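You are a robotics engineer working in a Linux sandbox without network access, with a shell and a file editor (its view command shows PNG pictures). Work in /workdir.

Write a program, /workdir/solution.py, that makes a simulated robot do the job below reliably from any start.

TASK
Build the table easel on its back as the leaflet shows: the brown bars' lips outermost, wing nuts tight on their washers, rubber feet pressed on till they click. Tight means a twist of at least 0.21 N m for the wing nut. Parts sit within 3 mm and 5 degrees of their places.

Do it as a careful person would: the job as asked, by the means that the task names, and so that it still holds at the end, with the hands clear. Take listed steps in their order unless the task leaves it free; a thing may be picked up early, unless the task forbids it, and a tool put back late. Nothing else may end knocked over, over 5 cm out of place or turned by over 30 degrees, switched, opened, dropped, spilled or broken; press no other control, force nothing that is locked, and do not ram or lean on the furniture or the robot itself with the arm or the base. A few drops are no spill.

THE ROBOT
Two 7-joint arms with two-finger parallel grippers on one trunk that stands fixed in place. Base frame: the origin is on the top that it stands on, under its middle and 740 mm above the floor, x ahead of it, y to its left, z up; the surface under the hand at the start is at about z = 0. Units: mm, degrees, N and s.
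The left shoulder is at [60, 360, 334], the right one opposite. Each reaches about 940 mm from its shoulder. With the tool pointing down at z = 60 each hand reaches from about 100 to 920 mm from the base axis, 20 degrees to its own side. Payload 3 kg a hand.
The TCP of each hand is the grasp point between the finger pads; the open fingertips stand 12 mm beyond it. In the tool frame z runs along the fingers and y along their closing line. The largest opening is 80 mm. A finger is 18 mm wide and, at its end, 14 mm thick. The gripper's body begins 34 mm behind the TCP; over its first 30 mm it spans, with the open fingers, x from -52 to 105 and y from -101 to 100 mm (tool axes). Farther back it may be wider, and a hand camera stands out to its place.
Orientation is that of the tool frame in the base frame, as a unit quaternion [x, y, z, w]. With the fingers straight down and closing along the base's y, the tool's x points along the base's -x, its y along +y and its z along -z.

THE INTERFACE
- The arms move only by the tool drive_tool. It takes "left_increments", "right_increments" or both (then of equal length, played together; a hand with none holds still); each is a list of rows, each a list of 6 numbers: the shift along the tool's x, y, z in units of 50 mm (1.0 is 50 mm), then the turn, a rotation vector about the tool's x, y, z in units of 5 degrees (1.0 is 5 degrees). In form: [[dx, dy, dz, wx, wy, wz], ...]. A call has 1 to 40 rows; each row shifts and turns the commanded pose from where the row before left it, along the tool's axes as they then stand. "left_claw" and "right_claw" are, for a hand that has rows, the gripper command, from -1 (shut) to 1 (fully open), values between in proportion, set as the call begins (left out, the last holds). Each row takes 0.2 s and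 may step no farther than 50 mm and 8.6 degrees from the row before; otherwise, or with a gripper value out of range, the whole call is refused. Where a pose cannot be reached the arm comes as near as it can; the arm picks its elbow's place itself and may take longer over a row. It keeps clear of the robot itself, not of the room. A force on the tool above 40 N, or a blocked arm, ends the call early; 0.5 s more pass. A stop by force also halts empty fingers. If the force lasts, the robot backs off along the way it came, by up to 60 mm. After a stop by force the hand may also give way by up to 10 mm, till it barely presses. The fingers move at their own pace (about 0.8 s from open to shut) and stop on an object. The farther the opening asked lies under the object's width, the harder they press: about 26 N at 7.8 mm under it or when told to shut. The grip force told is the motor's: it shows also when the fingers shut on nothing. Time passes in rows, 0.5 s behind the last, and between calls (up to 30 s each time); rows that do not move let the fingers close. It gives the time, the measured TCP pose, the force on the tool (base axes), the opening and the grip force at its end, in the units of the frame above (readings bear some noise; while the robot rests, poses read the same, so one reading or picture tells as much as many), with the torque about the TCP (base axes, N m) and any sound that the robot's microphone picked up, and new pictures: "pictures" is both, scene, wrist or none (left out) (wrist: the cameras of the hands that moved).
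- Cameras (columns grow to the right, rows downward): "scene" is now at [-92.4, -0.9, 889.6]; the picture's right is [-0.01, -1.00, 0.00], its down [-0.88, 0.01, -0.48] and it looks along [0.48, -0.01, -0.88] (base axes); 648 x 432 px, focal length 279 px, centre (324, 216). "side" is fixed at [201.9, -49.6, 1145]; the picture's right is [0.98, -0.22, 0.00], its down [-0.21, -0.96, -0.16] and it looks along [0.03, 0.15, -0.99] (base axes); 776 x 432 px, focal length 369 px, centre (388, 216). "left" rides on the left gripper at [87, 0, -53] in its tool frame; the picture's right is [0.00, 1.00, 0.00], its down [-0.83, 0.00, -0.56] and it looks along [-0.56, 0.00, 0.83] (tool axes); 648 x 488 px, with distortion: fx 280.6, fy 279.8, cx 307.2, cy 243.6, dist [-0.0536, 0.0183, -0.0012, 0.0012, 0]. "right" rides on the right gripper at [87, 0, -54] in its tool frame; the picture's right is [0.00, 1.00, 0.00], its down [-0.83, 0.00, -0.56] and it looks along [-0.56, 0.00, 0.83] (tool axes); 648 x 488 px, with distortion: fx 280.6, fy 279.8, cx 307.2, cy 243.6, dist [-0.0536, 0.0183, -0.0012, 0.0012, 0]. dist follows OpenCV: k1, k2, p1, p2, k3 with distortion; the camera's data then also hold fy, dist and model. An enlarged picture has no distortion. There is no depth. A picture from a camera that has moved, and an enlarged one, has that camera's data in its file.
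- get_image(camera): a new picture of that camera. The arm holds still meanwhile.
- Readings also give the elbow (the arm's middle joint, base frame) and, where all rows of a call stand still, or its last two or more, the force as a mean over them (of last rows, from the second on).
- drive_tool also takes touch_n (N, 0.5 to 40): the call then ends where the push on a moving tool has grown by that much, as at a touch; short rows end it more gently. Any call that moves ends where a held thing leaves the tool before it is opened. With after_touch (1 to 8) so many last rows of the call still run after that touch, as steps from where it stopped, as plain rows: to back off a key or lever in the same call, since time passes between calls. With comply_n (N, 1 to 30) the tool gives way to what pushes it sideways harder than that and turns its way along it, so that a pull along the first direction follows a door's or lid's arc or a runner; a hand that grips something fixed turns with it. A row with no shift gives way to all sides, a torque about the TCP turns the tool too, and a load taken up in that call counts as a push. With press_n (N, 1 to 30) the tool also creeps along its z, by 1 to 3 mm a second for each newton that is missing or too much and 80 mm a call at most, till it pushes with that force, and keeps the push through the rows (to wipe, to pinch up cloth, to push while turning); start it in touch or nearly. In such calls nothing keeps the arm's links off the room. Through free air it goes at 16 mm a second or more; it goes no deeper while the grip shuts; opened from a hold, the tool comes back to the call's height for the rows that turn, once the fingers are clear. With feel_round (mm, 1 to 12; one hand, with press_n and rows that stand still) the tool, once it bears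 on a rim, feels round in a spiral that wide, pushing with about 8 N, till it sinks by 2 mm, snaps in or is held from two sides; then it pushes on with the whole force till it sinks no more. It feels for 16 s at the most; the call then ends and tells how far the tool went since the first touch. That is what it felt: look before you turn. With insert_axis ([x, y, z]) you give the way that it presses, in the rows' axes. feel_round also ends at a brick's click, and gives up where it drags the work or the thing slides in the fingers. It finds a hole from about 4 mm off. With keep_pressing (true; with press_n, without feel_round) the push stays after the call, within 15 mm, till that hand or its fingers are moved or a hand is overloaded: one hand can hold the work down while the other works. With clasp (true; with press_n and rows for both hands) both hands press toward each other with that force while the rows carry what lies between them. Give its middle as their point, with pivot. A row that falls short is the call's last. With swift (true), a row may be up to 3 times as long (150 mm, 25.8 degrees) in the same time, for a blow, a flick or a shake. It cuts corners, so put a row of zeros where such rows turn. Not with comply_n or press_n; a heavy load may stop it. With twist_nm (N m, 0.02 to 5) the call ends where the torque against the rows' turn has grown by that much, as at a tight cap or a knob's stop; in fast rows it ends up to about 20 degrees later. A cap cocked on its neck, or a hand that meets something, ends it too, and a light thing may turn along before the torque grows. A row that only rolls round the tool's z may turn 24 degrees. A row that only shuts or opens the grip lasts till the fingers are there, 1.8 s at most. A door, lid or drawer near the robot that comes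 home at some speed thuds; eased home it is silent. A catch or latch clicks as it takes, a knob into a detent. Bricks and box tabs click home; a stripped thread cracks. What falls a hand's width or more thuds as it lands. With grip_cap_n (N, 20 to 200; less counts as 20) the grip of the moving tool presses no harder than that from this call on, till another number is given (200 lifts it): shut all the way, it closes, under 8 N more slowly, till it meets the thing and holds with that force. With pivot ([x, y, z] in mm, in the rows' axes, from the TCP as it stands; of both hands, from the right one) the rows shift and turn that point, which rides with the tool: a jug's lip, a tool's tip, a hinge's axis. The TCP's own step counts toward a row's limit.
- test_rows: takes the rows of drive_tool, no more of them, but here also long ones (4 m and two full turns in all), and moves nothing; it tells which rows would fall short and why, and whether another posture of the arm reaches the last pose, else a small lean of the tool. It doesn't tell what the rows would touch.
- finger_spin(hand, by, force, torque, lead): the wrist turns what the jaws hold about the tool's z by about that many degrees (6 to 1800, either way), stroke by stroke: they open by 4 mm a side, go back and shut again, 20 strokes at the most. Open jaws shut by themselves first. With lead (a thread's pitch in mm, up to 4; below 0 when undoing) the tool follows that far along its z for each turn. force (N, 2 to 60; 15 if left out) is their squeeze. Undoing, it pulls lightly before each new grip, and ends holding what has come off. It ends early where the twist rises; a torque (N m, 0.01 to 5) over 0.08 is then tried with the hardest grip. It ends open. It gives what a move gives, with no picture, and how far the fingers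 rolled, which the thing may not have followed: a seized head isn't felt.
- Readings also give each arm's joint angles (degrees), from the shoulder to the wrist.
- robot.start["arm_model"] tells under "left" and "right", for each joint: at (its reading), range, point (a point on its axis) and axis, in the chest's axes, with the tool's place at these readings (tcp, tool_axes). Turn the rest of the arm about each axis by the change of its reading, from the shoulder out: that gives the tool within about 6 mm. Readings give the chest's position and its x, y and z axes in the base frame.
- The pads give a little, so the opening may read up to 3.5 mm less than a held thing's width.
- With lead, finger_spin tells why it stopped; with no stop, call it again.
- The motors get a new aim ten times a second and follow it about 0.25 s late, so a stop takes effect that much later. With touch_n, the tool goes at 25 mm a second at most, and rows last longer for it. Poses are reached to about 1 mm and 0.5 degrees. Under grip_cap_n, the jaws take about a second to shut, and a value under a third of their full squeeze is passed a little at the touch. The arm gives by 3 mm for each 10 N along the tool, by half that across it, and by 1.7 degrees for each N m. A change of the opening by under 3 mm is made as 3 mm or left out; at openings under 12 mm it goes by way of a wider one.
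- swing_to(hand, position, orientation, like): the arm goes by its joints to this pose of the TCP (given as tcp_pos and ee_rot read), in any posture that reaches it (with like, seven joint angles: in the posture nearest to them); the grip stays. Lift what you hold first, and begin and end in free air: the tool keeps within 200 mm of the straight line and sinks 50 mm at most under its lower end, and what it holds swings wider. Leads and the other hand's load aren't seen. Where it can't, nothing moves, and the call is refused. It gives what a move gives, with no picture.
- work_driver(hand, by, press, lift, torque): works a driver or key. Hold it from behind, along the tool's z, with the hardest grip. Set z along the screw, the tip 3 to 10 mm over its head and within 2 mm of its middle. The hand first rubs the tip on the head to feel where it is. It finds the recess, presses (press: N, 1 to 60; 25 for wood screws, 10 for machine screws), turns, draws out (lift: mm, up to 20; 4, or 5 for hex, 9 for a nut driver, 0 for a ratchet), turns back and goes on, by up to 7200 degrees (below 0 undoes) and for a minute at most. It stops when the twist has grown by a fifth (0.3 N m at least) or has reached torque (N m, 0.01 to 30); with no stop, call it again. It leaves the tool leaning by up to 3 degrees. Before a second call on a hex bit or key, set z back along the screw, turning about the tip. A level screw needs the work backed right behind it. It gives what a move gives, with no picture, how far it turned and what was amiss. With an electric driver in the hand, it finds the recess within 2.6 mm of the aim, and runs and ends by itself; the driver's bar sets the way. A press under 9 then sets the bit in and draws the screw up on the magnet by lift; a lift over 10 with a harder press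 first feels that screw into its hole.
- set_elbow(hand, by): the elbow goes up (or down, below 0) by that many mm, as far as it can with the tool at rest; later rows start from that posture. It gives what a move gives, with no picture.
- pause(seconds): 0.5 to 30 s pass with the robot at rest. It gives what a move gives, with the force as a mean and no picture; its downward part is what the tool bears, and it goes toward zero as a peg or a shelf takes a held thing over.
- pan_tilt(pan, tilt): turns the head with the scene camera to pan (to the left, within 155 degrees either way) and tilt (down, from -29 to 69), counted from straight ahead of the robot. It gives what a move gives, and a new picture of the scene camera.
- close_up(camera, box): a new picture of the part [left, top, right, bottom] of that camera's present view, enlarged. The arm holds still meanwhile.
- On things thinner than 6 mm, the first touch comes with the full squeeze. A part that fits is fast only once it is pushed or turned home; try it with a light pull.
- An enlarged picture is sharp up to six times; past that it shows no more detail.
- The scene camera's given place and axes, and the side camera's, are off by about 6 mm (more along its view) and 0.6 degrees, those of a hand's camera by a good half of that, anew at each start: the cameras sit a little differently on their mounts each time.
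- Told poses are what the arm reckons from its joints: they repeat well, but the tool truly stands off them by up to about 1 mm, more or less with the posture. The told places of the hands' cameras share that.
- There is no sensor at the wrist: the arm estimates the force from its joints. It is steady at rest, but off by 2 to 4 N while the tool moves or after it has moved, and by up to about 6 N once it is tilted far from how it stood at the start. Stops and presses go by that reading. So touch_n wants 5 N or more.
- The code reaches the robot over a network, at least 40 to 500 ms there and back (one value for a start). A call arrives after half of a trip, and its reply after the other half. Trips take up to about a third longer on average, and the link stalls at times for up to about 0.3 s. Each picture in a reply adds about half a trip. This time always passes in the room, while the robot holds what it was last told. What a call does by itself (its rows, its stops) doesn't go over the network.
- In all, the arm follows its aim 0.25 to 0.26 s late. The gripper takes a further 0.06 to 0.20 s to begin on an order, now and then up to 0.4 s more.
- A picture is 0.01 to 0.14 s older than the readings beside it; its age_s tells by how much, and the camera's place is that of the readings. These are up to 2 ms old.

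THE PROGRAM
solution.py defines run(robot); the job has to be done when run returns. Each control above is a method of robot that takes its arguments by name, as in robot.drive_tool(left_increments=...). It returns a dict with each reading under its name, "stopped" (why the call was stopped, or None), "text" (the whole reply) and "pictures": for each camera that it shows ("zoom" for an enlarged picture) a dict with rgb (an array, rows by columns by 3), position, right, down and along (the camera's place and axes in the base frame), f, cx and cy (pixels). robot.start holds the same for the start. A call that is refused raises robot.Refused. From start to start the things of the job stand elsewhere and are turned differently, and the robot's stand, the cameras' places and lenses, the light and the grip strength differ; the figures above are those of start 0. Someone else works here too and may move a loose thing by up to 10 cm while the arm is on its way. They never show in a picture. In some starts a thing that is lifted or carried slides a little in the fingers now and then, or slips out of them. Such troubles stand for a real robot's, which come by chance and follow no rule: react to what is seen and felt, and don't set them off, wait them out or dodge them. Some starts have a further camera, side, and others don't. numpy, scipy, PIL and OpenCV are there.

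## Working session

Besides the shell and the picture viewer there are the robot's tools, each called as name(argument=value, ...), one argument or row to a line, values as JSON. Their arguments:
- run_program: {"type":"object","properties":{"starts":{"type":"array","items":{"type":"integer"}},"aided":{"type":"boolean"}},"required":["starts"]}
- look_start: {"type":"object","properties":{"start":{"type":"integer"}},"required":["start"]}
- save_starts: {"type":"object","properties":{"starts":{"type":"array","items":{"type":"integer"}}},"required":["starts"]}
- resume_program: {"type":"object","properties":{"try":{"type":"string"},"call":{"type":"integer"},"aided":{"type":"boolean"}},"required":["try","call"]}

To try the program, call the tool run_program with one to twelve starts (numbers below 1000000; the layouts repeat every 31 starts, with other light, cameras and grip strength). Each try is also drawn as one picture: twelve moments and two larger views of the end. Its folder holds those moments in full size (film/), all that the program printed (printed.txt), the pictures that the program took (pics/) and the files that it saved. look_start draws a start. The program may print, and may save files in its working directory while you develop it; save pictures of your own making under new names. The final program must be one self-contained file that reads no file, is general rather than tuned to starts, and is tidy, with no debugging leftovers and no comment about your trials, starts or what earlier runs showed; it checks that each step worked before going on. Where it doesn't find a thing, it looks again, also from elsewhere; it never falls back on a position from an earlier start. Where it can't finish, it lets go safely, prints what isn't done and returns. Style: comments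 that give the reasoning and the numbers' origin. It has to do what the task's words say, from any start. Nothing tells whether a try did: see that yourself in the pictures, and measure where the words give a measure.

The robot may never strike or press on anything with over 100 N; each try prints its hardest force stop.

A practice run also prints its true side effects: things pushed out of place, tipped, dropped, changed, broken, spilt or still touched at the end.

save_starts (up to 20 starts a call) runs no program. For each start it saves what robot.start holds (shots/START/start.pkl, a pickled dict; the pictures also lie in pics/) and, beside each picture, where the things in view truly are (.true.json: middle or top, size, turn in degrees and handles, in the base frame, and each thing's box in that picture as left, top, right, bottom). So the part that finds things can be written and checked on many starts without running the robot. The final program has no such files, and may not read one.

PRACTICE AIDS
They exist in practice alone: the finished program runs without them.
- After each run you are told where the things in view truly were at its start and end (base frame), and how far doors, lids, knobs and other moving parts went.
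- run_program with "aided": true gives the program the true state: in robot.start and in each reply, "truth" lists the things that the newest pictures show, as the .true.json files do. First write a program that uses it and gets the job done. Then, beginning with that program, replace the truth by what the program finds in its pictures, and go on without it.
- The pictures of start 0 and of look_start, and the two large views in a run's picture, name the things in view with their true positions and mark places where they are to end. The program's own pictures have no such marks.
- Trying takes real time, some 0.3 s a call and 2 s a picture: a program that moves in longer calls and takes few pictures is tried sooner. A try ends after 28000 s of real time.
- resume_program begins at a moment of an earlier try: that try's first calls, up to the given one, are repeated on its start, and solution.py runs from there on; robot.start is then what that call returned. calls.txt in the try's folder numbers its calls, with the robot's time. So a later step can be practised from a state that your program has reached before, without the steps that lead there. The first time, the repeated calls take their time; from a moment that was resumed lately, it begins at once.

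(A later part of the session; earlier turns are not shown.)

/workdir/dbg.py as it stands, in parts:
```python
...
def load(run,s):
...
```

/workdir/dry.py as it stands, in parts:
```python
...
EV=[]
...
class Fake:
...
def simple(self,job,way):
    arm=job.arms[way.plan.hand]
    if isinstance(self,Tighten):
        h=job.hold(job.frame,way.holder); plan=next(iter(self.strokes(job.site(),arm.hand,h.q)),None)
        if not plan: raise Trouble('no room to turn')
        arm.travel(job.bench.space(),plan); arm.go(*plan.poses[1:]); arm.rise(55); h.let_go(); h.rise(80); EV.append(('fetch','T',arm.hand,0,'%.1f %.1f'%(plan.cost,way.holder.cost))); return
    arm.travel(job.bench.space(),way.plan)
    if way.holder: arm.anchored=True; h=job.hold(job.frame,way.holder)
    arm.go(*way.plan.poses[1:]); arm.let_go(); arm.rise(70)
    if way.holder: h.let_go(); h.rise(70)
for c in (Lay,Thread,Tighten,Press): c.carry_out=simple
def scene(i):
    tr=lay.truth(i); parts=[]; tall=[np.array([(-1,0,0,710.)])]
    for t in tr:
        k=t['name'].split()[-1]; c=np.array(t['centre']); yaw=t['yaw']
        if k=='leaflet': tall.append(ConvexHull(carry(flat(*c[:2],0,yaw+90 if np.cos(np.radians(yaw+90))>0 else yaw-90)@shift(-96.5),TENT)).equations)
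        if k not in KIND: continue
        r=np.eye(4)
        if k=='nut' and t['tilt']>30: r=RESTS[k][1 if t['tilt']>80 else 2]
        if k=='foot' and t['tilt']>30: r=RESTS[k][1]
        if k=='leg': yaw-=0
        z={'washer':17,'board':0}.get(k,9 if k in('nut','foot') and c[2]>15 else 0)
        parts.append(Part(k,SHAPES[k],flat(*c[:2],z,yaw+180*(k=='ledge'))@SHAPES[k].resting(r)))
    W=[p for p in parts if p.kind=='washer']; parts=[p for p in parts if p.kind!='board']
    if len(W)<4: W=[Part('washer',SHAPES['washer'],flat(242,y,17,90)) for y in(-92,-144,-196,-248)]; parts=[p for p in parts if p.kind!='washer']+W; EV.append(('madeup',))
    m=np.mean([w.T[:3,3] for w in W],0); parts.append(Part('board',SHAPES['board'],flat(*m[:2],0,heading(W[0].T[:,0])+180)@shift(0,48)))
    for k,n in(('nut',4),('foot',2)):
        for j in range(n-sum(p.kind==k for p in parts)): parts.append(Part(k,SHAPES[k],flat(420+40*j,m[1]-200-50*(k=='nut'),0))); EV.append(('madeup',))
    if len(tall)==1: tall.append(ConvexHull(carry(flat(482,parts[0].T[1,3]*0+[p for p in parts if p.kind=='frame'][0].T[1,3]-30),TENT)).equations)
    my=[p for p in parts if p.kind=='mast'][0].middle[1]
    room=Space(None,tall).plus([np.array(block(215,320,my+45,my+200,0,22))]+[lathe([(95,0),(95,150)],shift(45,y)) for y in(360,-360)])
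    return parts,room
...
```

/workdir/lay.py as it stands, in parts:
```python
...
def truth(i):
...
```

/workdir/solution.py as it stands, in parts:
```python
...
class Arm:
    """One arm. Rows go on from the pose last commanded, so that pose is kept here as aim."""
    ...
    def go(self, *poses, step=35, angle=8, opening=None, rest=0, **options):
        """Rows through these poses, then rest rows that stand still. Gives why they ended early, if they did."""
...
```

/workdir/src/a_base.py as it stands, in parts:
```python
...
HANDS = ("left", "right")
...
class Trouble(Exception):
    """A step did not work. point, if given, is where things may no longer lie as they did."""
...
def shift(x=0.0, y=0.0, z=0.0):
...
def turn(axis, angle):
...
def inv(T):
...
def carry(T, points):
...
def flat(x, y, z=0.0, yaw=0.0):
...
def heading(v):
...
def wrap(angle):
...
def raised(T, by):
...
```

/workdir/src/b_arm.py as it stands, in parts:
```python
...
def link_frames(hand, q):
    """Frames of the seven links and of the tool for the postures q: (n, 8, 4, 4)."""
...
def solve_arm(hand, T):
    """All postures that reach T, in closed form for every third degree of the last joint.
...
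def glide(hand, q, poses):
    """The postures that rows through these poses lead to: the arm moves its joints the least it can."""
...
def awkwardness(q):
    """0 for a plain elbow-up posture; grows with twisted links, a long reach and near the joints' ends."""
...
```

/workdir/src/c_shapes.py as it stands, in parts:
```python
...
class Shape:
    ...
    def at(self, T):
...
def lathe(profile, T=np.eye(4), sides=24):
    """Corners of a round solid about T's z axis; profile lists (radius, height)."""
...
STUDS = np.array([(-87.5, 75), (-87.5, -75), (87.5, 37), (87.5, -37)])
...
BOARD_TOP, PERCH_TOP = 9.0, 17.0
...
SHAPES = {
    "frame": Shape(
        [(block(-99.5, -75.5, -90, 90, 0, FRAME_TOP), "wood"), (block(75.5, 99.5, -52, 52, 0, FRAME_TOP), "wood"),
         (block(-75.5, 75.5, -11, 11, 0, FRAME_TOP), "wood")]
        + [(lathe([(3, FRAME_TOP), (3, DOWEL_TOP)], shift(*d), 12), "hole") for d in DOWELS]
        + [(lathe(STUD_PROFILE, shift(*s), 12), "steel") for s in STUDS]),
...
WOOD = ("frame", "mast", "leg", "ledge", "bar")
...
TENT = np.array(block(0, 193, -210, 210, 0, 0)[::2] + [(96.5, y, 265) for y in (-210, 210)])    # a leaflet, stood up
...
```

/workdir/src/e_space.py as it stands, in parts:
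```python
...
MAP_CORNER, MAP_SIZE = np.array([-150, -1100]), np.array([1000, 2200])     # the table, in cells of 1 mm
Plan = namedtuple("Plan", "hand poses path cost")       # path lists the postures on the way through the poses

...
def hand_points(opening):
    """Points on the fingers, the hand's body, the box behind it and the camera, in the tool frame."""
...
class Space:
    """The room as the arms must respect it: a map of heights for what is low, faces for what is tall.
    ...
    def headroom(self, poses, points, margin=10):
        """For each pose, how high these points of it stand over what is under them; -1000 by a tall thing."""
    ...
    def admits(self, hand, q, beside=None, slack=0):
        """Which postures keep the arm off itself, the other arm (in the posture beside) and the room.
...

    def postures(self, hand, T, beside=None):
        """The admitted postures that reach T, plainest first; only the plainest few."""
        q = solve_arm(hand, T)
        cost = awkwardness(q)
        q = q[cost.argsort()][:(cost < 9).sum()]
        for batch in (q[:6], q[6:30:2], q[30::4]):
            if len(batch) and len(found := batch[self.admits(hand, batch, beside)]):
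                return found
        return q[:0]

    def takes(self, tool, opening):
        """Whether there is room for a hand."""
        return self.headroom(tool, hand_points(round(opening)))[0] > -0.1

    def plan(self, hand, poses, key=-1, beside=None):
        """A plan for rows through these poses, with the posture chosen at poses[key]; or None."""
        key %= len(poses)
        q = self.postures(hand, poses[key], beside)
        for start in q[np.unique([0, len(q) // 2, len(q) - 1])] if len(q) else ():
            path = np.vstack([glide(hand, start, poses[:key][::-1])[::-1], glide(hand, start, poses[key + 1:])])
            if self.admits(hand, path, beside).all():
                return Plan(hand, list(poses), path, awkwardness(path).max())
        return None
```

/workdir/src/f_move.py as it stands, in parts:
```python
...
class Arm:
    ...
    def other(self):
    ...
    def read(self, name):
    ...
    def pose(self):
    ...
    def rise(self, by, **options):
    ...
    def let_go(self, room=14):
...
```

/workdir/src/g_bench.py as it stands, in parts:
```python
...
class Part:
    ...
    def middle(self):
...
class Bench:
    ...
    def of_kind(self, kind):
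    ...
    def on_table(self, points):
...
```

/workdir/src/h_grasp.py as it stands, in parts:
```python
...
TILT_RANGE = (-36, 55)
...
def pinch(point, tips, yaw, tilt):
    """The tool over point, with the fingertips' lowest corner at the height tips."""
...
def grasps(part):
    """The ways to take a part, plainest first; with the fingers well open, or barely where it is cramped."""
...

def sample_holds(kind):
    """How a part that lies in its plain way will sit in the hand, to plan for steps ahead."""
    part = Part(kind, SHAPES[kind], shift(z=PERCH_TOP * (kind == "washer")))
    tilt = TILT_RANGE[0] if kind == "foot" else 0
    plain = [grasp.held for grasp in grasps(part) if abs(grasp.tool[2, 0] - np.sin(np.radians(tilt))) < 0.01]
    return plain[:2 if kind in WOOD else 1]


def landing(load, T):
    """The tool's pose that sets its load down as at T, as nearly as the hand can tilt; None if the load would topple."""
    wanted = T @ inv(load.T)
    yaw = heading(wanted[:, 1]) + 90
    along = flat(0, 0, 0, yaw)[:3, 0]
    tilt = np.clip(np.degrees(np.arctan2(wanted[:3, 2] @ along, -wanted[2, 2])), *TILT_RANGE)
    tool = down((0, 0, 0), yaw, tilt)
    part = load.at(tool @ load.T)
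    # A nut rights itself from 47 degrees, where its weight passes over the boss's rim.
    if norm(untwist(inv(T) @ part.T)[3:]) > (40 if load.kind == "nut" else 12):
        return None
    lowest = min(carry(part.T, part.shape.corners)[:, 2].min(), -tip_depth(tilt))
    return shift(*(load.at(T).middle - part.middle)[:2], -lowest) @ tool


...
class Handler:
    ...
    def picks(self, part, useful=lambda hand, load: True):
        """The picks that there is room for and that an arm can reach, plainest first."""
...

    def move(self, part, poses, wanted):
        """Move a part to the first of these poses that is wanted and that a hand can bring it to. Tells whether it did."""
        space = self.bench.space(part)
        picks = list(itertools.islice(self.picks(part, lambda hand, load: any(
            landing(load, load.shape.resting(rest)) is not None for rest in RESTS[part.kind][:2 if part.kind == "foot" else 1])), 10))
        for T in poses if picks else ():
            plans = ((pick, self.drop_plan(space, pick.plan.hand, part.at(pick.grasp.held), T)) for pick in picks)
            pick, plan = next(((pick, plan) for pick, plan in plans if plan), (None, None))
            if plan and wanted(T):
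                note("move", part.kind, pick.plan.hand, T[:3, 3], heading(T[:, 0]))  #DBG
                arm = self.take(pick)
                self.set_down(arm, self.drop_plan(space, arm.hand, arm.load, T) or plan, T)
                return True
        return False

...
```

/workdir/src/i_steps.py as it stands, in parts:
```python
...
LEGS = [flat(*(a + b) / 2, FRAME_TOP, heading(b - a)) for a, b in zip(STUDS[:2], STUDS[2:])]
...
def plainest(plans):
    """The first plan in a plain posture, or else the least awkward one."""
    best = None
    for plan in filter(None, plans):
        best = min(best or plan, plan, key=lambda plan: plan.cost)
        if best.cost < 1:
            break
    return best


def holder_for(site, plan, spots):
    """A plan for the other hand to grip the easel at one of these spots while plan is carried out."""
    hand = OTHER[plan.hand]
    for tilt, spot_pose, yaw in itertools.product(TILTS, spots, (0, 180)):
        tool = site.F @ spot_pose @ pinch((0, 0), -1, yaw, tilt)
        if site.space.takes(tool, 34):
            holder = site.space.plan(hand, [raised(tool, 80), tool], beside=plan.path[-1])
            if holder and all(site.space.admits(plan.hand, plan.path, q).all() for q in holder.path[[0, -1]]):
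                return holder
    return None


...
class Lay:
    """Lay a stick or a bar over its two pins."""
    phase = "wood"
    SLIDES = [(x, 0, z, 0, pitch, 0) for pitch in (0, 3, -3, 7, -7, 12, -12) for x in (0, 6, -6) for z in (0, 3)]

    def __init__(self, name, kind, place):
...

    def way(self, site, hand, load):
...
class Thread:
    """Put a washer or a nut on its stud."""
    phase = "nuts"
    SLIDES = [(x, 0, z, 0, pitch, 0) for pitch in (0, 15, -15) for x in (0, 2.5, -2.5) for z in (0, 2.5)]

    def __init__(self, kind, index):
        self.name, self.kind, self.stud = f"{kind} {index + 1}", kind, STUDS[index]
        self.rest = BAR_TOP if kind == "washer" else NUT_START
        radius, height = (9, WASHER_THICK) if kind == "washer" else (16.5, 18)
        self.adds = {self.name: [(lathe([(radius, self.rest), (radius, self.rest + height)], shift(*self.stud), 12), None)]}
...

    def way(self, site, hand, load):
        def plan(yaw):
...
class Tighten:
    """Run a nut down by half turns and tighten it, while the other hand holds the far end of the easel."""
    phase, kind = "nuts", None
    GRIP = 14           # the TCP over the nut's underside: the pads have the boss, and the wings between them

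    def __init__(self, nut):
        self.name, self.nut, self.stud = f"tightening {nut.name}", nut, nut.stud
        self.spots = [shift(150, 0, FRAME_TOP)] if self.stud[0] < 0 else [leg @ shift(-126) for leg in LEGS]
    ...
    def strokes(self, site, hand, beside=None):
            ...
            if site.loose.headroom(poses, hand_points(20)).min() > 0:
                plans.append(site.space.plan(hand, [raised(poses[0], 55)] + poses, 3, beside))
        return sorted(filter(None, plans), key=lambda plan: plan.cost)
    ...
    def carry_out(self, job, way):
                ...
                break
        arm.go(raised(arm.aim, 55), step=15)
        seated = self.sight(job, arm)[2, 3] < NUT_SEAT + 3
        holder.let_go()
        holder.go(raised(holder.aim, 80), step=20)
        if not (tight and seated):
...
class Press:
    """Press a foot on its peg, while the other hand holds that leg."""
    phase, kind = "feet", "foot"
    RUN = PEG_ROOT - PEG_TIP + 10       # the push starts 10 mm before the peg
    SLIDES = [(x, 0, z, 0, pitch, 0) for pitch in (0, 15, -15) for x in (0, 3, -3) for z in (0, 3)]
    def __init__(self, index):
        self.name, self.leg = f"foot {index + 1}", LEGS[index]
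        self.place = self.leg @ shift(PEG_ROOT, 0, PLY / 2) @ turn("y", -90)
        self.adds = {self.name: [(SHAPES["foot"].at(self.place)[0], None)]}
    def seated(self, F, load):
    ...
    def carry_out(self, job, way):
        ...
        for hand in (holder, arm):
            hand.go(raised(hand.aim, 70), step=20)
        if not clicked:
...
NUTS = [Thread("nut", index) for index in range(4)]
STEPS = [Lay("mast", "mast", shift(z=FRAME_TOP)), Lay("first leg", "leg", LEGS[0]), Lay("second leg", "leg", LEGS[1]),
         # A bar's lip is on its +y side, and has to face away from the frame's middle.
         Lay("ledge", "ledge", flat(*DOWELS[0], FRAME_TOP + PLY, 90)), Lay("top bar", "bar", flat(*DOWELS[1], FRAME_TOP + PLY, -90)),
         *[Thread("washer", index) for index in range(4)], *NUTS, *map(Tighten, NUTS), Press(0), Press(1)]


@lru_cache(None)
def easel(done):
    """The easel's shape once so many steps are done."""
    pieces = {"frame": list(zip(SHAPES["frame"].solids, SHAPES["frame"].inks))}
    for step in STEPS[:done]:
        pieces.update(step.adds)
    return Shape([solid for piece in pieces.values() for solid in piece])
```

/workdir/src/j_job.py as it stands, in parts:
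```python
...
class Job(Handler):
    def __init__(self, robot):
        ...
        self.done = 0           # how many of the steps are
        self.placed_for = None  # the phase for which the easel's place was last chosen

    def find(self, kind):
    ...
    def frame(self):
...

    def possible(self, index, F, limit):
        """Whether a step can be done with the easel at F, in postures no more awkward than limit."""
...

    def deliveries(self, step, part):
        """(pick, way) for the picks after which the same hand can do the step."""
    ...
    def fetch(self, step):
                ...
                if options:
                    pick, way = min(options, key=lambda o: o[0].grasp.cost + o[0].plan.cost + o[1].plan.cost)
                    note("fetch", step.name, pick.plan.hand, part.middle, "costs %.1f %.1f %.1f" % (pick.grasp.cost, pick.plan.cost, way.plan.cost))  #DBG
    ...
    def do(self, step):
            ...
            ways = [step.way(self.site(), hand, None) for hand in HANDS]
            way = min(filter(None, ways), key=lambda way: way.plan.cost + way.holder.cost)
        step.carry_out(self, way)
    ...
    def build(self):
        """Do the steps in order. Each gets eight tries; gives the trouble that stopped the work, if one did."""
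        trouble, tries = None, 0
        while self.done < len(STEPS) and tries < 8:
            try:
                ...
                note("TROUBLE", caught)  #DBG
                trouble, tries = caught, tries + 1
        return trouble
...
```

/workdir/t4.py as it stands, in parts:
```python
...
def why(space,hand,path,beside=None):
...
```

```bash
cd /workdir && cat > t5.py <<'E'
from t4 import *
i,kind=int(sys.argv[1]),sys.argv[2]
r=Fake(); job=Job(r); job.bench.parts,job.bench.room=scene(i); job.bench.table=np.ones(MAP_SIZE,np.uint8); job.bench.survey=lambda: None
print([(p.kind,p.middle[:2].round().astype(int).tolist(),round(heading(p.T[:,0]))) for p in job.bench.parts if p.kind in('bar','ledge','nut','foot','board')], [t['centre'] for t in lay.truth(i) if 'leaflet' in t['name']][:1])
if kind!='mast': job.bench.parts=[p for p in job.bench.parts if p.kind not in('mast','leg')+(('ledge',) if kind!='ledge' else ())]
space=job.bench.space()
for part in job.bench.of_kind(kind):
    out=[]
    for g in grasps(part):
        if g.opening-g.width<10: continue
        hr=space.headroom(raised(g.tool,1),hand_points(round(g.opening)))[0]
        if hr<-0.1: out.append('%.0f'%hr); continue
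        s=''
        for h in HANDS:
            q=solve_arm(h,g.tool)
            if not len(q): s+=h[0]+'-'; continue
            q=q[awkwardness(q).argmin()]; s+='%s%.1f%s'%(h[0],awkwardness(q),why(space,h,q[None]))
        out.append(s)
    print(part.middle.round(),' '.join(out[:int(sys.argv[3])]), len(list(job.picks(part))))
E
for i in 3 12 22 28; do python t5.py $i bar 20 | grep -v NOYAW; done; python t5.py 20 nut 12 | grep -v NOYAW;  python t5.py 30 nut 12 | grep -v NOYAW
```

```text
[('ledge', [423, -255], -78), ('bar', [242, 28], -169), ('nut', [375, 10], 64), ('nut', [350, -337], -30), ('nut', [564, -165], 53), ('nut', [87, -133], 70), ('foot', [336, -244], -72), ('foot', [426, 86], 146), ('board', [290, -170], -90)] []
[242.  28.  12.] l0.2okr0.2ok l0.2okr0.2ok l0.2okr0.2ok l0.2okr0.2ok l0.2okr0.2ok l0.2okr0.2ok l0.5okr0.3ok l1.5okr1.2fix-12 l1.5okr1.2fix-12 l0.9okr0.3ok l0.5okr0.3ok l1.5okr1.3fix-12 l1.5okr1.3fix-12 l0.9okr0.3ok l0.4okr0.2ok l1.4okr1.1fix-4 l1.4okr1.1fix-4 l1.0okr0.2ok l0.5okr0.3ok l2.0okr1.9fix-39 61
[('ledge', [408, -254], 79), ('bar', [618, -295], -16), ('nut', [308, -233], 153), ('nut', [260, -98], 28), ('nut', [138, -86], 132), ('nut', [286, -430], 98), ('foot', [517, -309], -129), ('foot', [415, -20], 34), ('board', [273, -215], -84)] []
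[ 618. -295.   12.] -1000 -1000 -1000 -1000 -1000 -1000 -1000 -1000 -1000 -1000 -1000 -1000 -1000 -1000 -1000 -1000 -1000 -1000 -1000 -1000 0
[('ledge', [428, -401], -100), ('bar', [600, -379], 8), ('nut', [136, -518], 146), ('nut', [331, -440], -40), ('nut', [180, -225], 28), ('nut', [340, -229], -4), ('foot', [393, -261], -26), ('foot', [266, -220], -73), ('board', [287, -374], -89)] []
[ 600. -379.   12.] -1000 -1000 -1000 -1000 -1000 -1000 -1000 -1000 -1000 -1000 -1000 -1000 -1000 -1000 -1000 -1000 -1000 -1000 -1000 -1000 0
[('ledge', [450, -265], 98), ('bar', [411, 9], -80), ('nut', [110, -218], 107), ('nut', [131, -141], 138), ('nut', [370, -180], -19), ('nut', [451, -403], 80), ('foot', [272, -128], 121), ('foot', [376, -229], 97), ('board', [290, -270], -90)] []
[411.   9.  12.] -1000 -1000 -1000 -1000 -1000 -1000 -1000 -1000 -1000 -1000 -1000 -1000 -1000 -1000 -1000 -1000 -1000 -1000 -1000 -1000 0
[('ledge', [579, -302], -79), ('bar', [425, -271], 137), ('nut', [314, -480], 29), ('nut', [423, -183], 62), ('nut', [154, -231], -67), ('nut', [242, -443], -3), ('foot', [360, -58], 43), ('foot', [425, -28], 164), ('board', [290, -270], -90)] []
[ 314. -480.    9.] l-r0.9ok l-r0.9ok l-r0.4ok l-r2.9ok l-r2.9ok l-r0.4ok l-r0.3ok l-r2.8ok l-r2.8ok l-r0.3ok l-r0.2ok l-r2.2ok 7
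[ 423. -183.    9.] l0.2okr0.0ok l0.2okr0.2ok l0.3okr0.1ok l0.3okr0.3ok l0.3okr0.6ok -1000 l0.7tall-1r0.2tall-1 -6 l0.9okr3.5ok -1000 -1000 -12 12
[ 154. -231.    9.] -102 -102 -108 -98 -98 -108 -117 -94 -94 -117 -129 l7.1fix-7r0.6fix-7 0
[ 242. -443.    9.] l-r3.3ok l-r3.3ok l-r3.4ok -107 l-r10.6ok l-r3.5self-11 l-r0.1ok -140 l-r15.6self-35 -5 -4 l-r7.7self-46fix-39low-79 1
[('ledge', [425, -236], 88), ('bar', [514, -259], 179), ('nut', [374, -64], -143), ('nut', [425, -65], 84), ('nut', [333, -106], 91), ('nut', [155, -243], 144), ('foot', [199, -445], -93), ('foot', [316, -441], -93), ('board', [295, -277], -92)] []
[374. -64.   9.] l0.2okr0.1ok l0.2okr0.1ok l0.5okr1.2ok l0.4okr0.1ok l0.3okr0.1ok l0.5okr1.2ok l0.8okr6.2ok -1000 l0.6okr0.1ok l0.8okr6.3ok -9 -1000 18
[425. -65.   9.] -1000 -1000 -1000 -1000 -1000 -1000 -1000 -1000 -1000 -1000 -1000 -1000 0
[ 333. -106.    9.] l0.2okr0.1ok l0.2okr0.5ok l0.2okr0.3ok l0.3okr0.4ok l0.3okr0.8ok l0.2okr0.4ok l1.5okr0.3ok -6 l0.3okr1.7ok l1.5okr0.3ok l3.9okr0.4ok -2 20
[ 155. -243.    9.] -102 -102 -108 -108 -108 -108 -117 -117 -117 -117 -129 -129 0
```

```bash
cd /workdir && python - <<'E'
p='src/i_steps.py'; s=open(p).read()
s=s.replace("holder = site.space.plan(hand, [raised(tool, 80), tool], beside=plan.path[-1])","holder = site.space.plan(hand, [raised(tool, 56), tool], beside=plan.path[-1])")
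s=s.replace("[raised(poses[0], 55)] + poses, 3, beside))","[raised(poses[0], 45), *poses, raised(poses[-1], 45)], 3, beside))")
s=s.replace("arm.go(raised(arm.aim, 55), step=15)\n        seated","arm.go(raised(arm.aim, 45), step=15)\n        seated")
s=s.replace("holder.go(raised(holder.aim, 80), step=20)","holder.go(raised(holder.aim, 56), step=20)")
s=s.replace("hand.go(raised(hand.aim, 70), step=20)","hand.go(raised(hand.aim, 60), step=20)")
open(p,'w').write(s)
E
cat > t6.py <<'E'
from dry import *
r=Fake(); job=Job(r); job.bench.table=np.ones(MAP_SIZE,np.uint8)
job.bench.room=Space(None,[np.array([(-1,0,0,710.)])]+[ConvexHull(carry(flat(float(sys.argv[2]),y),TENT)).equations for y in (-200,200)])
job.bench.parts=[Part('frame',SHAPES['frame'],np.eye(4))]
def cost(index,F,both=False):
    step,site=STEPS[index],job.site(index,F)
    loads=[Part(step.kind,SHAPES[step.kind],h) for h in sample_holds(step.kind)] if step.kind else [None]
    c=[min([max(p.cost for p in w if p) for w in (step.way(site,hand,l) for l in loads) if w],default=99) for hand in HANDS]
    return max(c) if both else min(c)
def worst(I,F,both=False):
    w=0
    for i in I:
        w=max(w,cost(i,F,both))
        if w>5: return '.'
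    return str(int(w))
for yaw in eval(sys.argv[1]):
    print('yaw',yaw)
    for x in (250,290,330,370):
        print(x,' '.join(''.join(worst(I,flat(x,y,0,yaw),b) for y in range(200,-201,-40)) for I,b in(((0,1,2,3,4),0),((9,10,11,12),1),((13,14,15,16),0),((17,18),0))),flush=True)
E
(python t6.py "(0,30,60,90)" 485 > d0.txt & python t6.py "(120,150,180,105)" 485 > d1.txt; wait); paste d0.txt d1.txt
```

```text
yaw 0	yaw 120
250 .000...000. ........... ........... ...........	250 ..00000000. ........... ........... ...........
290 00000000000 .....2..... ..2........ ...........	290 .0000000000 .....2..... ........... ...........
330 ........... .....0..... ........... ...........	330 ........... ....101.... ........... ...........
370 ........... ........... ........... ...........	370 ........... ........... ........... ...........
yaw 30	yaw 150
250 .00.00000.. ........... ........... ...........	250 ..00000.00. ........... ........... ...........
290 0000000000. ....22..... ...03...... ...........	290 .0000000000 .....002... ......0.... ...........
330 ........... ....00..... ........... ...........	330 ........... ........... ........... ...........
370 ........... ........... ........... ...........	370 ........... ........... ........... ...........
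yaw 60	yaw 180
250 .00000000.. .....1..... ........... ...........	250 .000...000. .....0..... ........... ...........
290 00000000000 ....004.... .....1..... ...........	290 00000000000 ....303.... .0000...... ...........
330 00000000000 ..20002.... ........... ...........	330 ........... ....000.... ........... ...........
370 ........... .3000003... ........... ...........	370 ........... ...10001... ........... ...........
yaw 90	yaw 105
250 ..00000000. ........... ........... ...........	250 .000000000. ........... ........... ...........
290 .0000000000 .....3..... ........... ...........	290 .0000000000 .....3..... ........... ...........
330 00000000000 ....10..... ........... ...........	330 00000000000 ....204.... ........... ...........
370 ........... ..30000.... ........... ...........	370 ........... ........... ........... ...........
```

```bash
cd /workdir && cat > t7.py <<'E'
from t4 import *
r=Fake(); job=Job(r); job.bench.table=np.ones(MAP_SIZE,np.uint8)
job.bench.room=Space(None,[np.array([(-1,0,0,710.)])]+[ConvexHull(carry(flat(485,y),TENT)).equations for y in (-200,200)])
job.bench.parts=[Part('frame',SHAPES['frame'],np.eye(4))]
def best(space,h,tool,beside=None):
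    q=solve_arm(h,tool)
    if not len(q): return 'noik',None
    q=q[awkwardness(q).argsort()]; a=space.admits(h,q,beside)
    return ('%.1f'%awkwardness(q[a][0]),q[a][0]) if a.any() else ('%.1f'%awkwardness(q[0])+why(space,h,q[:1],beside),None)
for f in eval(sys.argv[1]):
  F=flat(f[0],f[1],0,f[2])
  for index in (17,18):
    step,site=STEPS[index],job.site(index,F); load=Part('foot',SHAPES['foot'],sample_holds('foot')[0])
    tool=step.seated(F,load); along=(F@step.leg)[:3,0]; start=shift(*-step.RUN*along)@tool
    s,q=best(site.space,'right',tool); plan=site.space.plan('right',[raised(start,60),start,shift(*10*along)@tool])
    out=[]
    for tilt,yaw in itertools.product((0,20,-20,36,-36,54),(0,180)):
        t=F@step.leg@shift(40)@pinch((0,0),-1,yaw,tilt); hr=site.space.headroom(t,hand_points(34))[0]
        out.append('%.0f'%hr if hr<-.1 else best(site.space,'left',t,q)[0])
    print(f,index,'room %.0f %.0f'%tuple(site.space.headroom([tool,start],hand_points(30))),s,plan and round(plan.cost,1),'|',' '.join(out))
E
python t7.py "[(330,100,90),(290,40,90),(290,100,60),(330,60,60),(290,0,90)]"
```

```text
(330, 100, 90) 17 room 3 3 5.9 8.1 | 0.3 0.3 0.5 -7 0.7 -5 0.5 -19 -15 -38 -16 -48
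(330, 100, 90) 18 room -1000 -1000 1.4 1.8 | 0.1 0.1 0.2 -7 0.4 -5 0.2 -19 -15 -38 -16 -48
(290, 40, 90) 17 room 3 3 5.6self-11 None | 0.2 0.2 0.4 -7 1.0 -5 0.4 -19 -15 -38 -16 -48
(290, 40, 90) 18 room -1000 -1000 1.4 1.9 | 0.1 0.1 0.2 -7 0.4 -5 0.2 -19 -15 -38 -16 -48
(290, 100, 60) 17 room 3 3 4.2fix-51 None | 0.8 0.8 1.3 -7 1.4 -5 1.2 -19 -15 -38 -16 -40
(290, 100, 60) 18 room 3 3 4.8 5.6 | 0.1 0.1 0.5 -7 0.8 -5 0.5 -19 -15 -38 -16 -48
(330, 60, 60) 17 room 3 3 4.9fix-10 None | 0.1 0.1 1.0 -7 0.9 -5 1.1 -19 -15 -38 -16 -40
(330, 60, 60) 18 room 3 3 3.8 3.9 | 0.1 0.1 0.4 -1000 -1000 -5 0.5 -1000 -1000 -38 -16 -1000
(290, 0, 90) 17 room 3 3 5.2self-22fix-6 None | 0.2 0.2 0.4 -7 0.4 -5 0.4 -19 -15 -38 -16 -48
(290, 0, 90) 18 room -1000 -1000 1.4 2.0 | 0.1 0.1 0.2 -7 0.2 -5 0.2 -19 -15 -38 -16 -48
```

```bash
cd /workdir && python - <<'E' | grep -v NOYAW
import lay
for i in range(31):
    print(i,[(t['centre'][:2],round(t['yaw'])) for t in lay.truth(i) if 'leaflet' in t['name']][:1],[(t['centre'][:2],round(t['yaw'])) for t in lay.truth(i) if 'frame' in t['name']][:1],end=' ; ')
E
python - <<'E'
p='/workdir/src/e_space.py'; s=open(p).read()
a=s.index("    def postures(self"); b=s.index("    def takes(self")
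s=s[:a]+'''    def postures(self, hand, T, beside=None):
        """Up to five admitted postures that reach T, plainest first and no two alike."""
        q = solve_arm(hand, T)
        cost = awkwardness(q)
        q = q[cost.argsort()][:(cost < MOST_AWKWARD).sum()]
        unlike = []
        while len(q) and len(unlike) < 14:
            unlike.append(q[0])
            q = q[abs(q - q[0]).max(1) > 11]
        return np.array(unlike)[self.admits(hand, unlike, beside)][:5] if unlike else q

'''+s[b:]
a=s.index("        q = self.postures(hand, poses[key], beside)")
s=s[:a]+'''        best = None
        for start in self.postures(hand, poses[key], beside):
            if best and best.cost < awkwardness(start) + 0.7:
                break
            path = np.vstack([glide(hand, start, poses[:key][::-1])[::-1], glide(hand, start, poses[key + 1:])])
            cost = awkwardness(path).max()
            if cost < (best.cost if best else MOST_AWKWARD) and self.admits(hand, path, beside).all():
                best = Plan(hand, list(poses), path, cost)
        return best
'''
s=s.replace('''Plan = namedtuple("Plan"''','''MOST_AWKWARD = 7
Plan = namedtuple("Plan"''')
open(p,'w').write(s)
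p='/workdir/src/h_grasp.py'; s=open(p).read()
a=s.index("    tilt = TILT_RANGE[0] if kind"); b=s.index("def landing")
s=s[:a]+'''    if kind == "foot":
        return [inv(pinch((0, 0), 4.5, 0, tilt)) for tilt in (-36, 54)]
    return [grasp.held for grasp in grasps(part) if abs(grasp.tool[2, 0]) < 0.01][:2 if kind in WOOD else 1]


'''+s[b:]
s=s.replace("return [inv(pinch((0, 0), 4.5, 0, tilt)) for tilt in (-36, 54)]","return [inv(pinch((0, 0), 4.5, 0, tilt)) @ turn(\"z\", 180) for tilt in (-36, 54)]")
open(p,'w').write(s)
p='/workdir/t6.py'; s=open(p).read()
s=s[:s.index("for yaw in eval")]+'''for yaw in eval(sys.argv[1]):
    for x in (250,290,330):
        print('%4d'%yaw,x,' '.join(''.join(worst(I,flat(x,y,0,yaw),b) for y in range(240,-161,-40)) for I,b in eval(sys.argv[3])),flush=True)
'''
open(p,'w').write(s)
E
Q="(((13,14),0),((15,16),0),((17,),0),((18,),0))"; time (python t6.py "(0,30,60,75)" 485 "$Q" > d0.txt & python t6.py "(90,120,150,180)" 485 "$Q" > d1.txt; wait); echo; paste d0.txt d1.txt
```

```text
25 [([509.0, 21.0], -90)] [([265.0, 35.0], -178)] ; 26 [] [([213.0, -183.0], 75)] ; 27 [] [([221.0, 93.0], -143)] ; 28 [] [([230.0, 108.0], 79)] ; 29 [] [([262.0, -355.0], 8)] ; 30 [] [([295.0, 127.0], -124)] ; 

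   0 250 ........... 4....1..... ........... ...........	  90 250 .44........ .......0212 ........... 11.31122110
   0 290 ...00...... 200130003.. ........... .......4...	  90 290 .....3..... ......10011 ........... ...........
   0 330 ........... ........... ........... 4......3...	  90 330 ........... .....244... ........... ...........
  30 250 ...1....... ........... ........... ...........	 120 250 ........... ....031...4 111242.3210 ...........
  30 290 ..0000..... ..4203.0... ........... ...........	 120 290 ........... .......4.4. 12141211100 ...........
  30 330 ........... ........... .........3. 4110.......	 120 330 ........... ......0323. 11.31221000 ...........
  60 250 .22........ ......44... ........... ...........	 150 250 ........... .........12 01010000000 ...........
  60 290 ..210.0.... .....2143.. ........... ....44.....	 150 290 .......0... ......0002. ........... ...........
  60 330 ........... ........... ........... 44444334431	 150 330 ........... ........... ........... ...........
  75 250 ........... ......3244. ........... 33333344421	 180 250 ........... ...3....... ........... ...........
  75 290 233221..... ......00323 ........... 433322..311	 180 290 ..0000.0..1 ..00000.... ........... ...........
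  75 330 3321001.... .....0.0001 ...1....... 11111112211	 180 330 ........... ........... ........... ...........
real	1m11.832s
user	2m18.188s
sys	0m1.183s
```

```bash
cd /workdir && python - <<'E'
p='src/j_job.py'; s=open(p).read()
a=s.index("    def possible(self"); b=s.index("    def deliveries(self")
s=s[:a]+'''    def hands_needed(self, kind):
        """The hands without which some part of this kind could not be taken up easily."""
        needed = set()
        for part in self.bench.of_kind(kind):
            costs = {}
            for pick in itertools.islice(self.picks(part), 8):
                costs[pick.plan.hand] = min(costs.get(pick.plan.hand, 99), pick.grasp.cost + pick.plan.cost)
            easy = [hand for hand, cost in costs.items() if cost < min(costs.values()) + 2.5]
            needed.update(easy if len(easy) == 1 else ())
        return needed

    def lasts(self, F, most, limit, needed=lambda kind: ()):
        """How many of the coming steps, up to most, can be done with the easel at F and no more awkwardly than limit."""
        def able(hand):
            ways = (step.way(site, hand, load) for load in sample_loads(step.kind))
            return any(max(plan.cost for plan in way if plan) < limit for way in ways if way)

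        for count, step in enumerate(STEPS[self.done:self.done + most]):
            site, hands = self.site(self.done + count, F), needed(step.kind)
            if not (all(map(able, hands)) if hands else any(map(able, HANDS))):
                return count
        return most

    def workplaces(self):
        """Free poses for the easel, from the middle of the strip that both arms reach outward."""
        space, shape, yaw_now = self.bench.space(self.frame), easel(self.done), heading(self.frame.T[:, 0])
        outline = np.vstack([shape.cloud[::3] * (1, 1, 0) + step for step in lathe([(12, 0)], sides=4)])
        spots = sorted(itertools.product(range(200, 480, 25), range(-600, 440, 40), range(0, 360, 30)),
                       key=lambda s: abs(s[0] - 305) / 60 + abs(s[1]) / 100 + abs(wrap(s[2] - yaw_now)) / 200)
        for x, y, yaw in spots:
            T = flat(x, y, 0, yaw)
            if space.headroom(T, outline)[0] >= 0 and self.bench.on_table(carry(T, outline)):
                yield T

    def make_room(self):
        """Move the easel, if the coming steps cannot be done where it lies, to where the most of them can."""
        step, left = STEPS[self.done], len(STEPS) - self.done
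        # Before a stage begins all of it has to be possible; a failed try asks for the same.
        stage = sum(other.stage == step.stage for other in STEPS[self.done:])
        wanted = stage if self.tries or STEPS[self.done - 1].stage != step.stage else 1
        needed = lru_cache(None)(self.hands_needed)
        here = self.lasts(self.frame.T, wanted, 5, needed if step.kind == "washer" else lambda kind: ())
        if here == wanted and self.tries != 4:
            return
        for limit, hands in ((2.5, needed), (4, lambda kind: ()), (MOST_AWKWARD, lambda kind: ())):
            places = []
            for F in itertools.islice(self.workplaces(), 400):
                count = self.lasts(F, left, limit, hands)
                # It will be set down a few mm off, and that must not matter.
                if count > max([here * (self.tries != 4)] + [count - 1 for count, _ in places]):
                    count = min(self.lasts(shift(x, x) @ F, count, limit + 1, hands) for x in (4, -4))
                    places.append((count, F))
                if count >= stage and len(places) > 3 and sum(count >= stage for count, _ in places) > 8:
                    break
            places = [F for count, F in sorted(places, key=lambda place: -place[0]) if count > here * (self.tries != 4)]
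            if self.move(self.frame, places):
                return
            if here:
                return
        raise Trouble("no place was found for the easel")

'''+s[b:]
s=s.replace('''        self.placed_for = None  # the phase for which the easel's place was last chosen
''','''        self.tries = 0          # how often the next one has failed
''')
s=s.replace('''        trouble, tries = None, 0
        while self.done < len(STEPS) and tries < 8:''','''        trouble = None
        while self.done < len(STEPS) and self.tries < 8:''')
s=s.replace("                trouble, tries = None, 0\n","                trouble, self.tries = None, 0\n").replace("trouble, tries = caught, tries + 1","trouble, self.tries = caught, self.tries + 1")
s=s.replace("key=lambda o: o[0].grasp.cost + o[0].plan.cost + o[1].plan.cost)","key=lambda o: o[0].grasp.cost + o[0].plan.cost + o[1].plan.cost + self.whim())")
s=s.replace('''    def deliveries(self''','''    def whim(self):
        """A random addition to a plan's cost, so that a step that keeps failing is tried in other ways."""
        return CHANCE.random() * 2 * max(self.tries - 1, 0)

    def deliveries(self''')
s=s.replace("key=lambda way: way.plan.cost + way.holder.cost)","key=lambda way: way.plan.cost + way.holder.cost + self.whim())")
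open(p,'w').write(s)

p='src/h_grasp.py'; s=open(p).read()
a=s.index("def sample_holds"); b=s.index("def landing")
s=s[:a]+'''@lru_cache(None)
def sample_loads(kind):
    """How a part that lies in its plain way will sit in the hand, to plan for steps ahead."""
    if kind is None:
        return [None]
    part = Part(kind, SHAPES[kind], shift(z=PERCH_TOP * (kind == "washer")))
    tilts = (-36, 54) if kind == "foot" else (0, 0) if kind in WOOD else (0,)
    found = [grasp for grasp in grasps(part) if grasp.opening > grasp.width + 10]
    return [part.at([grasp.held for grasp in found if abs(grasp.tool[2, 0] - np.sin(np.radians(tilt))) < 0.01][index * (tilt == 0)])
            for index, tilt in enumerate(tilts)]


'''+s[b:]
s=s.replace("def move(self, part, poses, wanted):","def move(self, part, poses, wanted=lambda T: True):")
open(p,'w').write(s)

p='src/i_steps.py'; s=open(p).read()
s=s.replace('''    phase = "wood"\n''','''    stage = "wood"\n''')
s=s.replace('''    """Put a washer or a nut on its stud."""
    phase = "nuts"
''','''    """Put a washer or a nut on its stud."""
''')
s=s.replace('''kind, STUDS[index]
''','''kind, STUDS[index]
        self.stage = "washers" if kind == "washer" else self.name
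''')
s=s.replace('''    phase, kind = "nuts", None\n''','''    kind = None\n''')
s=s.replace('''        self.name, self.nut, self.stud = f"tightening {nut.name}", nut, nut.stud''','''        self.name, self.stage, self.nut, self.stud = f"tightening {nut.name}", nut.stage, nut, nut.stud''')
s=s.replace('''    phase, kind = "feet", "foot"\n''','''    kind = "foot"\n''')
s=s.replace('''        self.name, self.leg = f"foot {index + 1}", LEGS[index]\n''','''        self.name = self.stage = f"foot {index + 1}"\n        self.leg = LEGS[index]\n''')
s=s.replace("*NUTS, *map(Tighten, NUTS), Press(0), Press(1)]","*[step for nut in NUTS for step in (nut, Tighten(nut))], Press(0), Press(1)]")
open(p,'w').write(s)

p='dry.py'; s=open(p).read()
s=s.replace("arm.rise(55); h.let_go(); h.rise(80)","arm.rise(45); h.let_go(); h.rise(56)").replace("arm.let_go(); arm.rise(70)","arm.let_go(); arm.rise(55)").replace("h.rise(70)","h.rise(56)")
s=s.replace("""+[lathe([(95,0),(95,150)],shift(45,y)) for y in(360,-360)])""","""+[lathe([(75,0),(75,60)],shift(45,y)) for y in(360,-360)])""")
s=s.replace("if len(tall)==1: tall.append(ConvexHull(carry(flat(482,parts[0].T[1,3]*0+[p for p in parts if p.kind=='frame'][0].T[1,3]-30),TENT)).equations)",
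"if len(tall)==1: tall.append(ConvexHull(carry(flat(485,max([m[1]+250]+[p.middle[1]+270 for p in parts if p.middle[0]>440 and p.kind in('nut','bar','foot','ledge') and p.middle[1]<m[1]+250])),TENT)).equations)")
open(p,'w').write(s)
E
sed -i 's/a\[4\].replace(.costs.,..).split()))<4 else .!.)/a[4].replace("costs","").split()[-2:]))<4 else "!")/' dry.py
(timeout 550 python dry.py 0 2 3 6 | grep -v NOYAW > d0.txt &  timeout 550 python dry.py 10 20 22 27 | grep -v NOYAW > d1.txt; wait); cut -c1-380 d0.txt d1.txt
```

```text
0 done 7 no washer is to be seen cpu 70 {'rows': 628, 'swing': 12} ? ? [frame r 325,80,59] l l l r r l l l <the left arm fell short or met something> l <the left arm fell short or met something> <no washer is to be seen> <no washer is to be seen> [frame l 300,120,29] <no washer is to be seen> <no washer is to be seen> <no washer is to be seen> <no washer is to be seen>
While standing back, the left arm fell short or met something.
While standing back, the left arm could not draw back.
2 done 2 the left arm fell short or met something cpu 1 {'rows': 258, 'swing': 7} l! r l! <the left arm fell short or met something> <the left arm fell short or met something> <the left arm fell short or met something> <the left arm fell short or met something> <the left arm fell short or met something> <the left arm fell short or met something> <the left arm fell short or met 
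3 done 19 None cpu 73 {'rows': 1676, 'swing': 60} [frame r 300,120,-30] l r l r l [frame l 250,40,180] l l l [frame l 275,80,-120] l l <the right arm fell short or met something> l [frame l 275,40,0] l r r l l l [frame r 300,200,-59] l [frame r 275,80,-120] [foot r 270,310,45] l
6 done 15 no nut is to be seen cpu 132 {'rows': 1255, 'swing': 35} [frame r 300,120,-30] l l l r l [frame l 300,120,180] l l l [frame l 350,160,90] l l r [frame l 300,120,29] l r l <the left arm fell short or met something> <no nut could be reached> <no nut could be reached> <no nut could be reached> [frame r 300,280,-90] r r <no nut is to be seen> <no nut is to be seen> <no nu
10 done 19 None cpu 30 {'rows': 1652, 'swing': 32} [frame r 325,0,59] l r l r l l l l l l r r r r l <no nut could be reached> <no nut could be reached> <no nut could be reached> <no nut could be reached> [frame l 300,40,29] r l [frame l 300,160,119] r [frame l 275,40,90] r
20 done 15 no nut could be reached cpu 24 {'rows': 1175, 'swing': 33} [frame r 300,40,59] l r l r l l l l l l r r r r l <no nut could be reached> <no nut could be reached> <no nut could be reached> <no nut could be reached> [frame l 300,40,59] <no nut could be reached> <no nut could be reached> <no nut could be reached> <no nut could be reached>
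22 done 4 no bar could be reached cpu 13 {'rows': 427, 'swing': 9} r l [leg r 235,-170,0] l r <no bar could be reached> <no bar could be reached> <no bar could be reached> <no bar could be reached> [frame r 300,-40,-59] <no bar could be reached> <no bar could be reached> <no bar could be reached> <no bar could be reached>
27 done 7 no washer is to be seen cpu 56 {'rows': 529, 'swing': 23} [frame l 275,40,-149] l l r r l l l <the left arm fell short or met something> l <the left arm fell short or met something> l <no washer is to be seen> <no washer is to be seen> <no washer is to be seen> <no washer is to be seen> [frame l 275,40,-149] <no washer is to be seen> <no washer is to be seen> <no wash
```

```bash
cd /workdir && cat > t2.py <<'E'
from dry import *
import sys
i=int(sys.argv[1])
_j=Arm.judge
def judge(self,reply,way=None):
    try: return _j(self,reply,way)
    except Trouble:
        print(self.hand,[(f.name,f.lineno) for f in traceback.extract_stack()[-5:-1]],self.pose[:3,3],self.q.round(),'way',way,self.load and self.load.kind,awkwardness(self.q).round(1),EV[-1]); sys.exit()
Arm.judge=judge
r=Fake(); job=Job(r); job.bench.parts,job.bench.room=scene(i); job.bench.table=np.ones(MAP_SIZE,np.uint8); job.bench.survey=lambda: None
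job.build()
E
(for i in 0 2 ; do python t2.py $i; done > d0.txt & for i in 27 3; do python t2.py $i; done > d1.txt; wait); grep -hv NOYAW d0.txt d1.txt; python t5.py 10 nut 12 | grep -v NOYAW;python t5.py 20 nut 12 | grep -v NOYAW
```

```text
left [('do', 2020), ('simple', 37), ('rise', 927), ('go', 898)] [336.71 174.28  51.5 ] [ -55.    9.   15. -165.  -24.  174. -122.] way [ 0.  0. 55.] None 0.4 ('fetch', 'washer 3', 'left', array([ 242.  , -196.  ,   18.57]), 'costs 0.0 0.3 0.6')
left [('do', 2020), ('simple', 37), ('rise', 927), ('go', 898)] [170.88 189.9   30.35] [-145.   30.   35. -170. -108.  177.   20.] way [ 0.  0. 55.] None 5.4 ('fetch', 'second leg', 'left', array([272., 377.,   6.]), 'costs 1.6 0.0 4.6')
left [('do', 2020), ('simple', 37), ('rise', 927), ('go', 898)] [313.28 148.7   51.5 ] [ -12.   10.  -19. -165.   31.  174.   43.] way [ 0.  0. 55.] None 0.4 ('fetch', 'washer 2', 'left', array([ 242.  , -244.  ,   17.02]), 'costs 0.0 0.3 0.9')
right [('simple', 32), ('hold', 1461), ('close_on', 27), ('go', 898)] [200.  -49.9  81. ] [  18.    3.   45. -166.  -10.  168.   58.] way [  0.  -0. -56.] None 0.9 ('fetch', 'nut 1', 'left', array([375.  ,  10.  ,   8.85]), 'costs 0.0 0.1 0.1')
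[('ledge', [409, -249], -84), ('bar', [205, -114], -9), ('nut', [339, -248], 63), ('nut', [168, -398], 141), ('nut', [353, -61], 24), ('nut', [346, -411], -117), ('foot', [481, -293], -31), ('foot', [519, -254], 5), ('board', [290, -264], -86)] []
[ 339. -248.   18.] l0.2okr0.5ok l0.2okr0.5ok l0.3okr0.2ok l0.6okr3.3ok l0.6okr3.3ok l0.3okr0.2ok l0.7okr0.2ok l1.9okr3.4ok l1.9okr3.4ok l0.7okr0.2ok l1.3okr0.2ok l-r3.0ok 21
[ 168. -398.    9.] -1 l2.2fix-54other-42r11.7self-6fix-54 -19 l-r3.4fix-4 l-r4.1self-12fix-40 -29 -38 l-r6.3self-34 l-r5.6self-2fix-14 -57 -60 l-r0.1ok 1
[353. -61.   9.] l0.2okr0.1ok l0.2okr0.1ok l0.3okr0.1ok l0.7okr1.0ok l0.7okr1.0ok l0.6okr0.1ok l0.4okr0.1ok -2 l1.1okr4.4ok -1000 l0.5tall-47r0.1tall-47 l1.4okr5.3ok 18
[ 346. -411.    9.] l-r0.7ok l-r0.7ok l-r2.0ok l3.5okr0.8ok l3.5okr0.8ok l-r1.1ok l-r1.8ok l2.2okr0.6ok l2.2okr0.6ok l-r1.8ok l-r1.5ok -9 14
[('ledge', [579, -302], -79), ('bar', [425, -271], 137), ('nut', [314, -480], 29), ('nut', [423, -183], 62), ('nut', [154, -231], -67), ('nut', [242, -443], -3), ('foot', [360, -58], 43), ('foot', [425, -28], 164), ('board', [290, -270], -90)] []
[ 314. -480.    9.] l-r0.9ok l-r0.9ok l-r0.4ok l-r2.9ok l-r2.9ok l-r0.4ok l-r0.3ok l-r2.8ok l-r2.8ok l-r0.3ok l-r0.2ok l-r2.2ok 8
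[ 423. -183.    9.] -1000 -1000 -1000 -1000 -1000 -1000 -1000 -1000 -1000 -1000 -1000 -1000 0
[ 154. -231.    9.] -12 -12 -18 l0.5okr3.1ok l0.6okr3.1ok -18 -27 l2.6fix-9r3.7self-22 l2.7fix-15r3.7self-22 -27 -39 l7.1fix-7r0.6fix-7 4
[ 242. -443.    9.] l-r3.3ok l-r3.3ok l-r3.4ok l-r10.6ok l-r10.6ok l-r3.5self-11 l-r0.1ok l-r17.9self-35 l-r15.6self-35 -5 -4 l-r7.7self-46fix-39 1
```

```bash
cd /workdir && python - <<'E'
from dbg import *
for h,q,d in(('left',[-55,9,15,-165,-24,174,-122],55),('left',[-12,10,-19,-165,31,174,43],55),('right',[18,3,45,-166,-10,168,58],-56)):
    T=link_frames(h,q)[0,7]
    for n in (2,55):
        p=glide(h,q,[raised(T,d*k/n) for k in range(1,n+1)])
        print(n,*[x.round().astype(int) for x in p[::max(1,n//5)]][1:],p[-1].round().astype(int))
E
grep -n "glide\|pred" ex/*.py | head -5; ls runs/022*/
```

```text
2 [ -66    2   30 -167   -9  169 -133] [ -67   -7   39 -169   21  164 -154] [ -67   -7   39 -169   21  164 -154]
55 [ -59    6   21 -166  -17  172 -127] [ -62    3   26 -167   -9  170 -133] [ -62    0   28 -167   -1  168 -139] [ -60   -3   28 -167    5  165 -143] [ -59   -6   28 -168    9  163 -145] [ -59   -6   28 -168    9  163 -145]
2 [   2    3  -37 -168   14  170   56] [165 100 165  -5 165 214 165] [165 100 165  -5 165 214 165]
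55 [  -7    7  -26 -166   23  172   49] [  -2    4  -34 -167   12  171   57] [  -1    0  -38 -168    0  168   65] [  -3   -3  -38 -168   -8  166   71] [  -6   -6  -38 -168  -14  163   75] [  -6   -6  -38 -168  -14  163   75]
2 [165 100 165  -5 165 214 165] [165 100 165  -5 165 214 165]
55 [  22    7   38 -165  -23  170   67] [  27   10   30 -164  -32  171   74] [  32   13   24 -162  -39  172   79] [  37   15   18 -161  -45  174   84] [  42   18   12 -159  -50  175   89] [  42   18   12 -159  -50  175   89]
runs/022_start0/:
calls.txt
film
film.png
log.txt
moves.pkl
pics
printed.txt
solution.py

runs/022_start31/:
calls.txt
film
film.png
log.txt
moves.pkl
pics
printed.txt
solution.py
```

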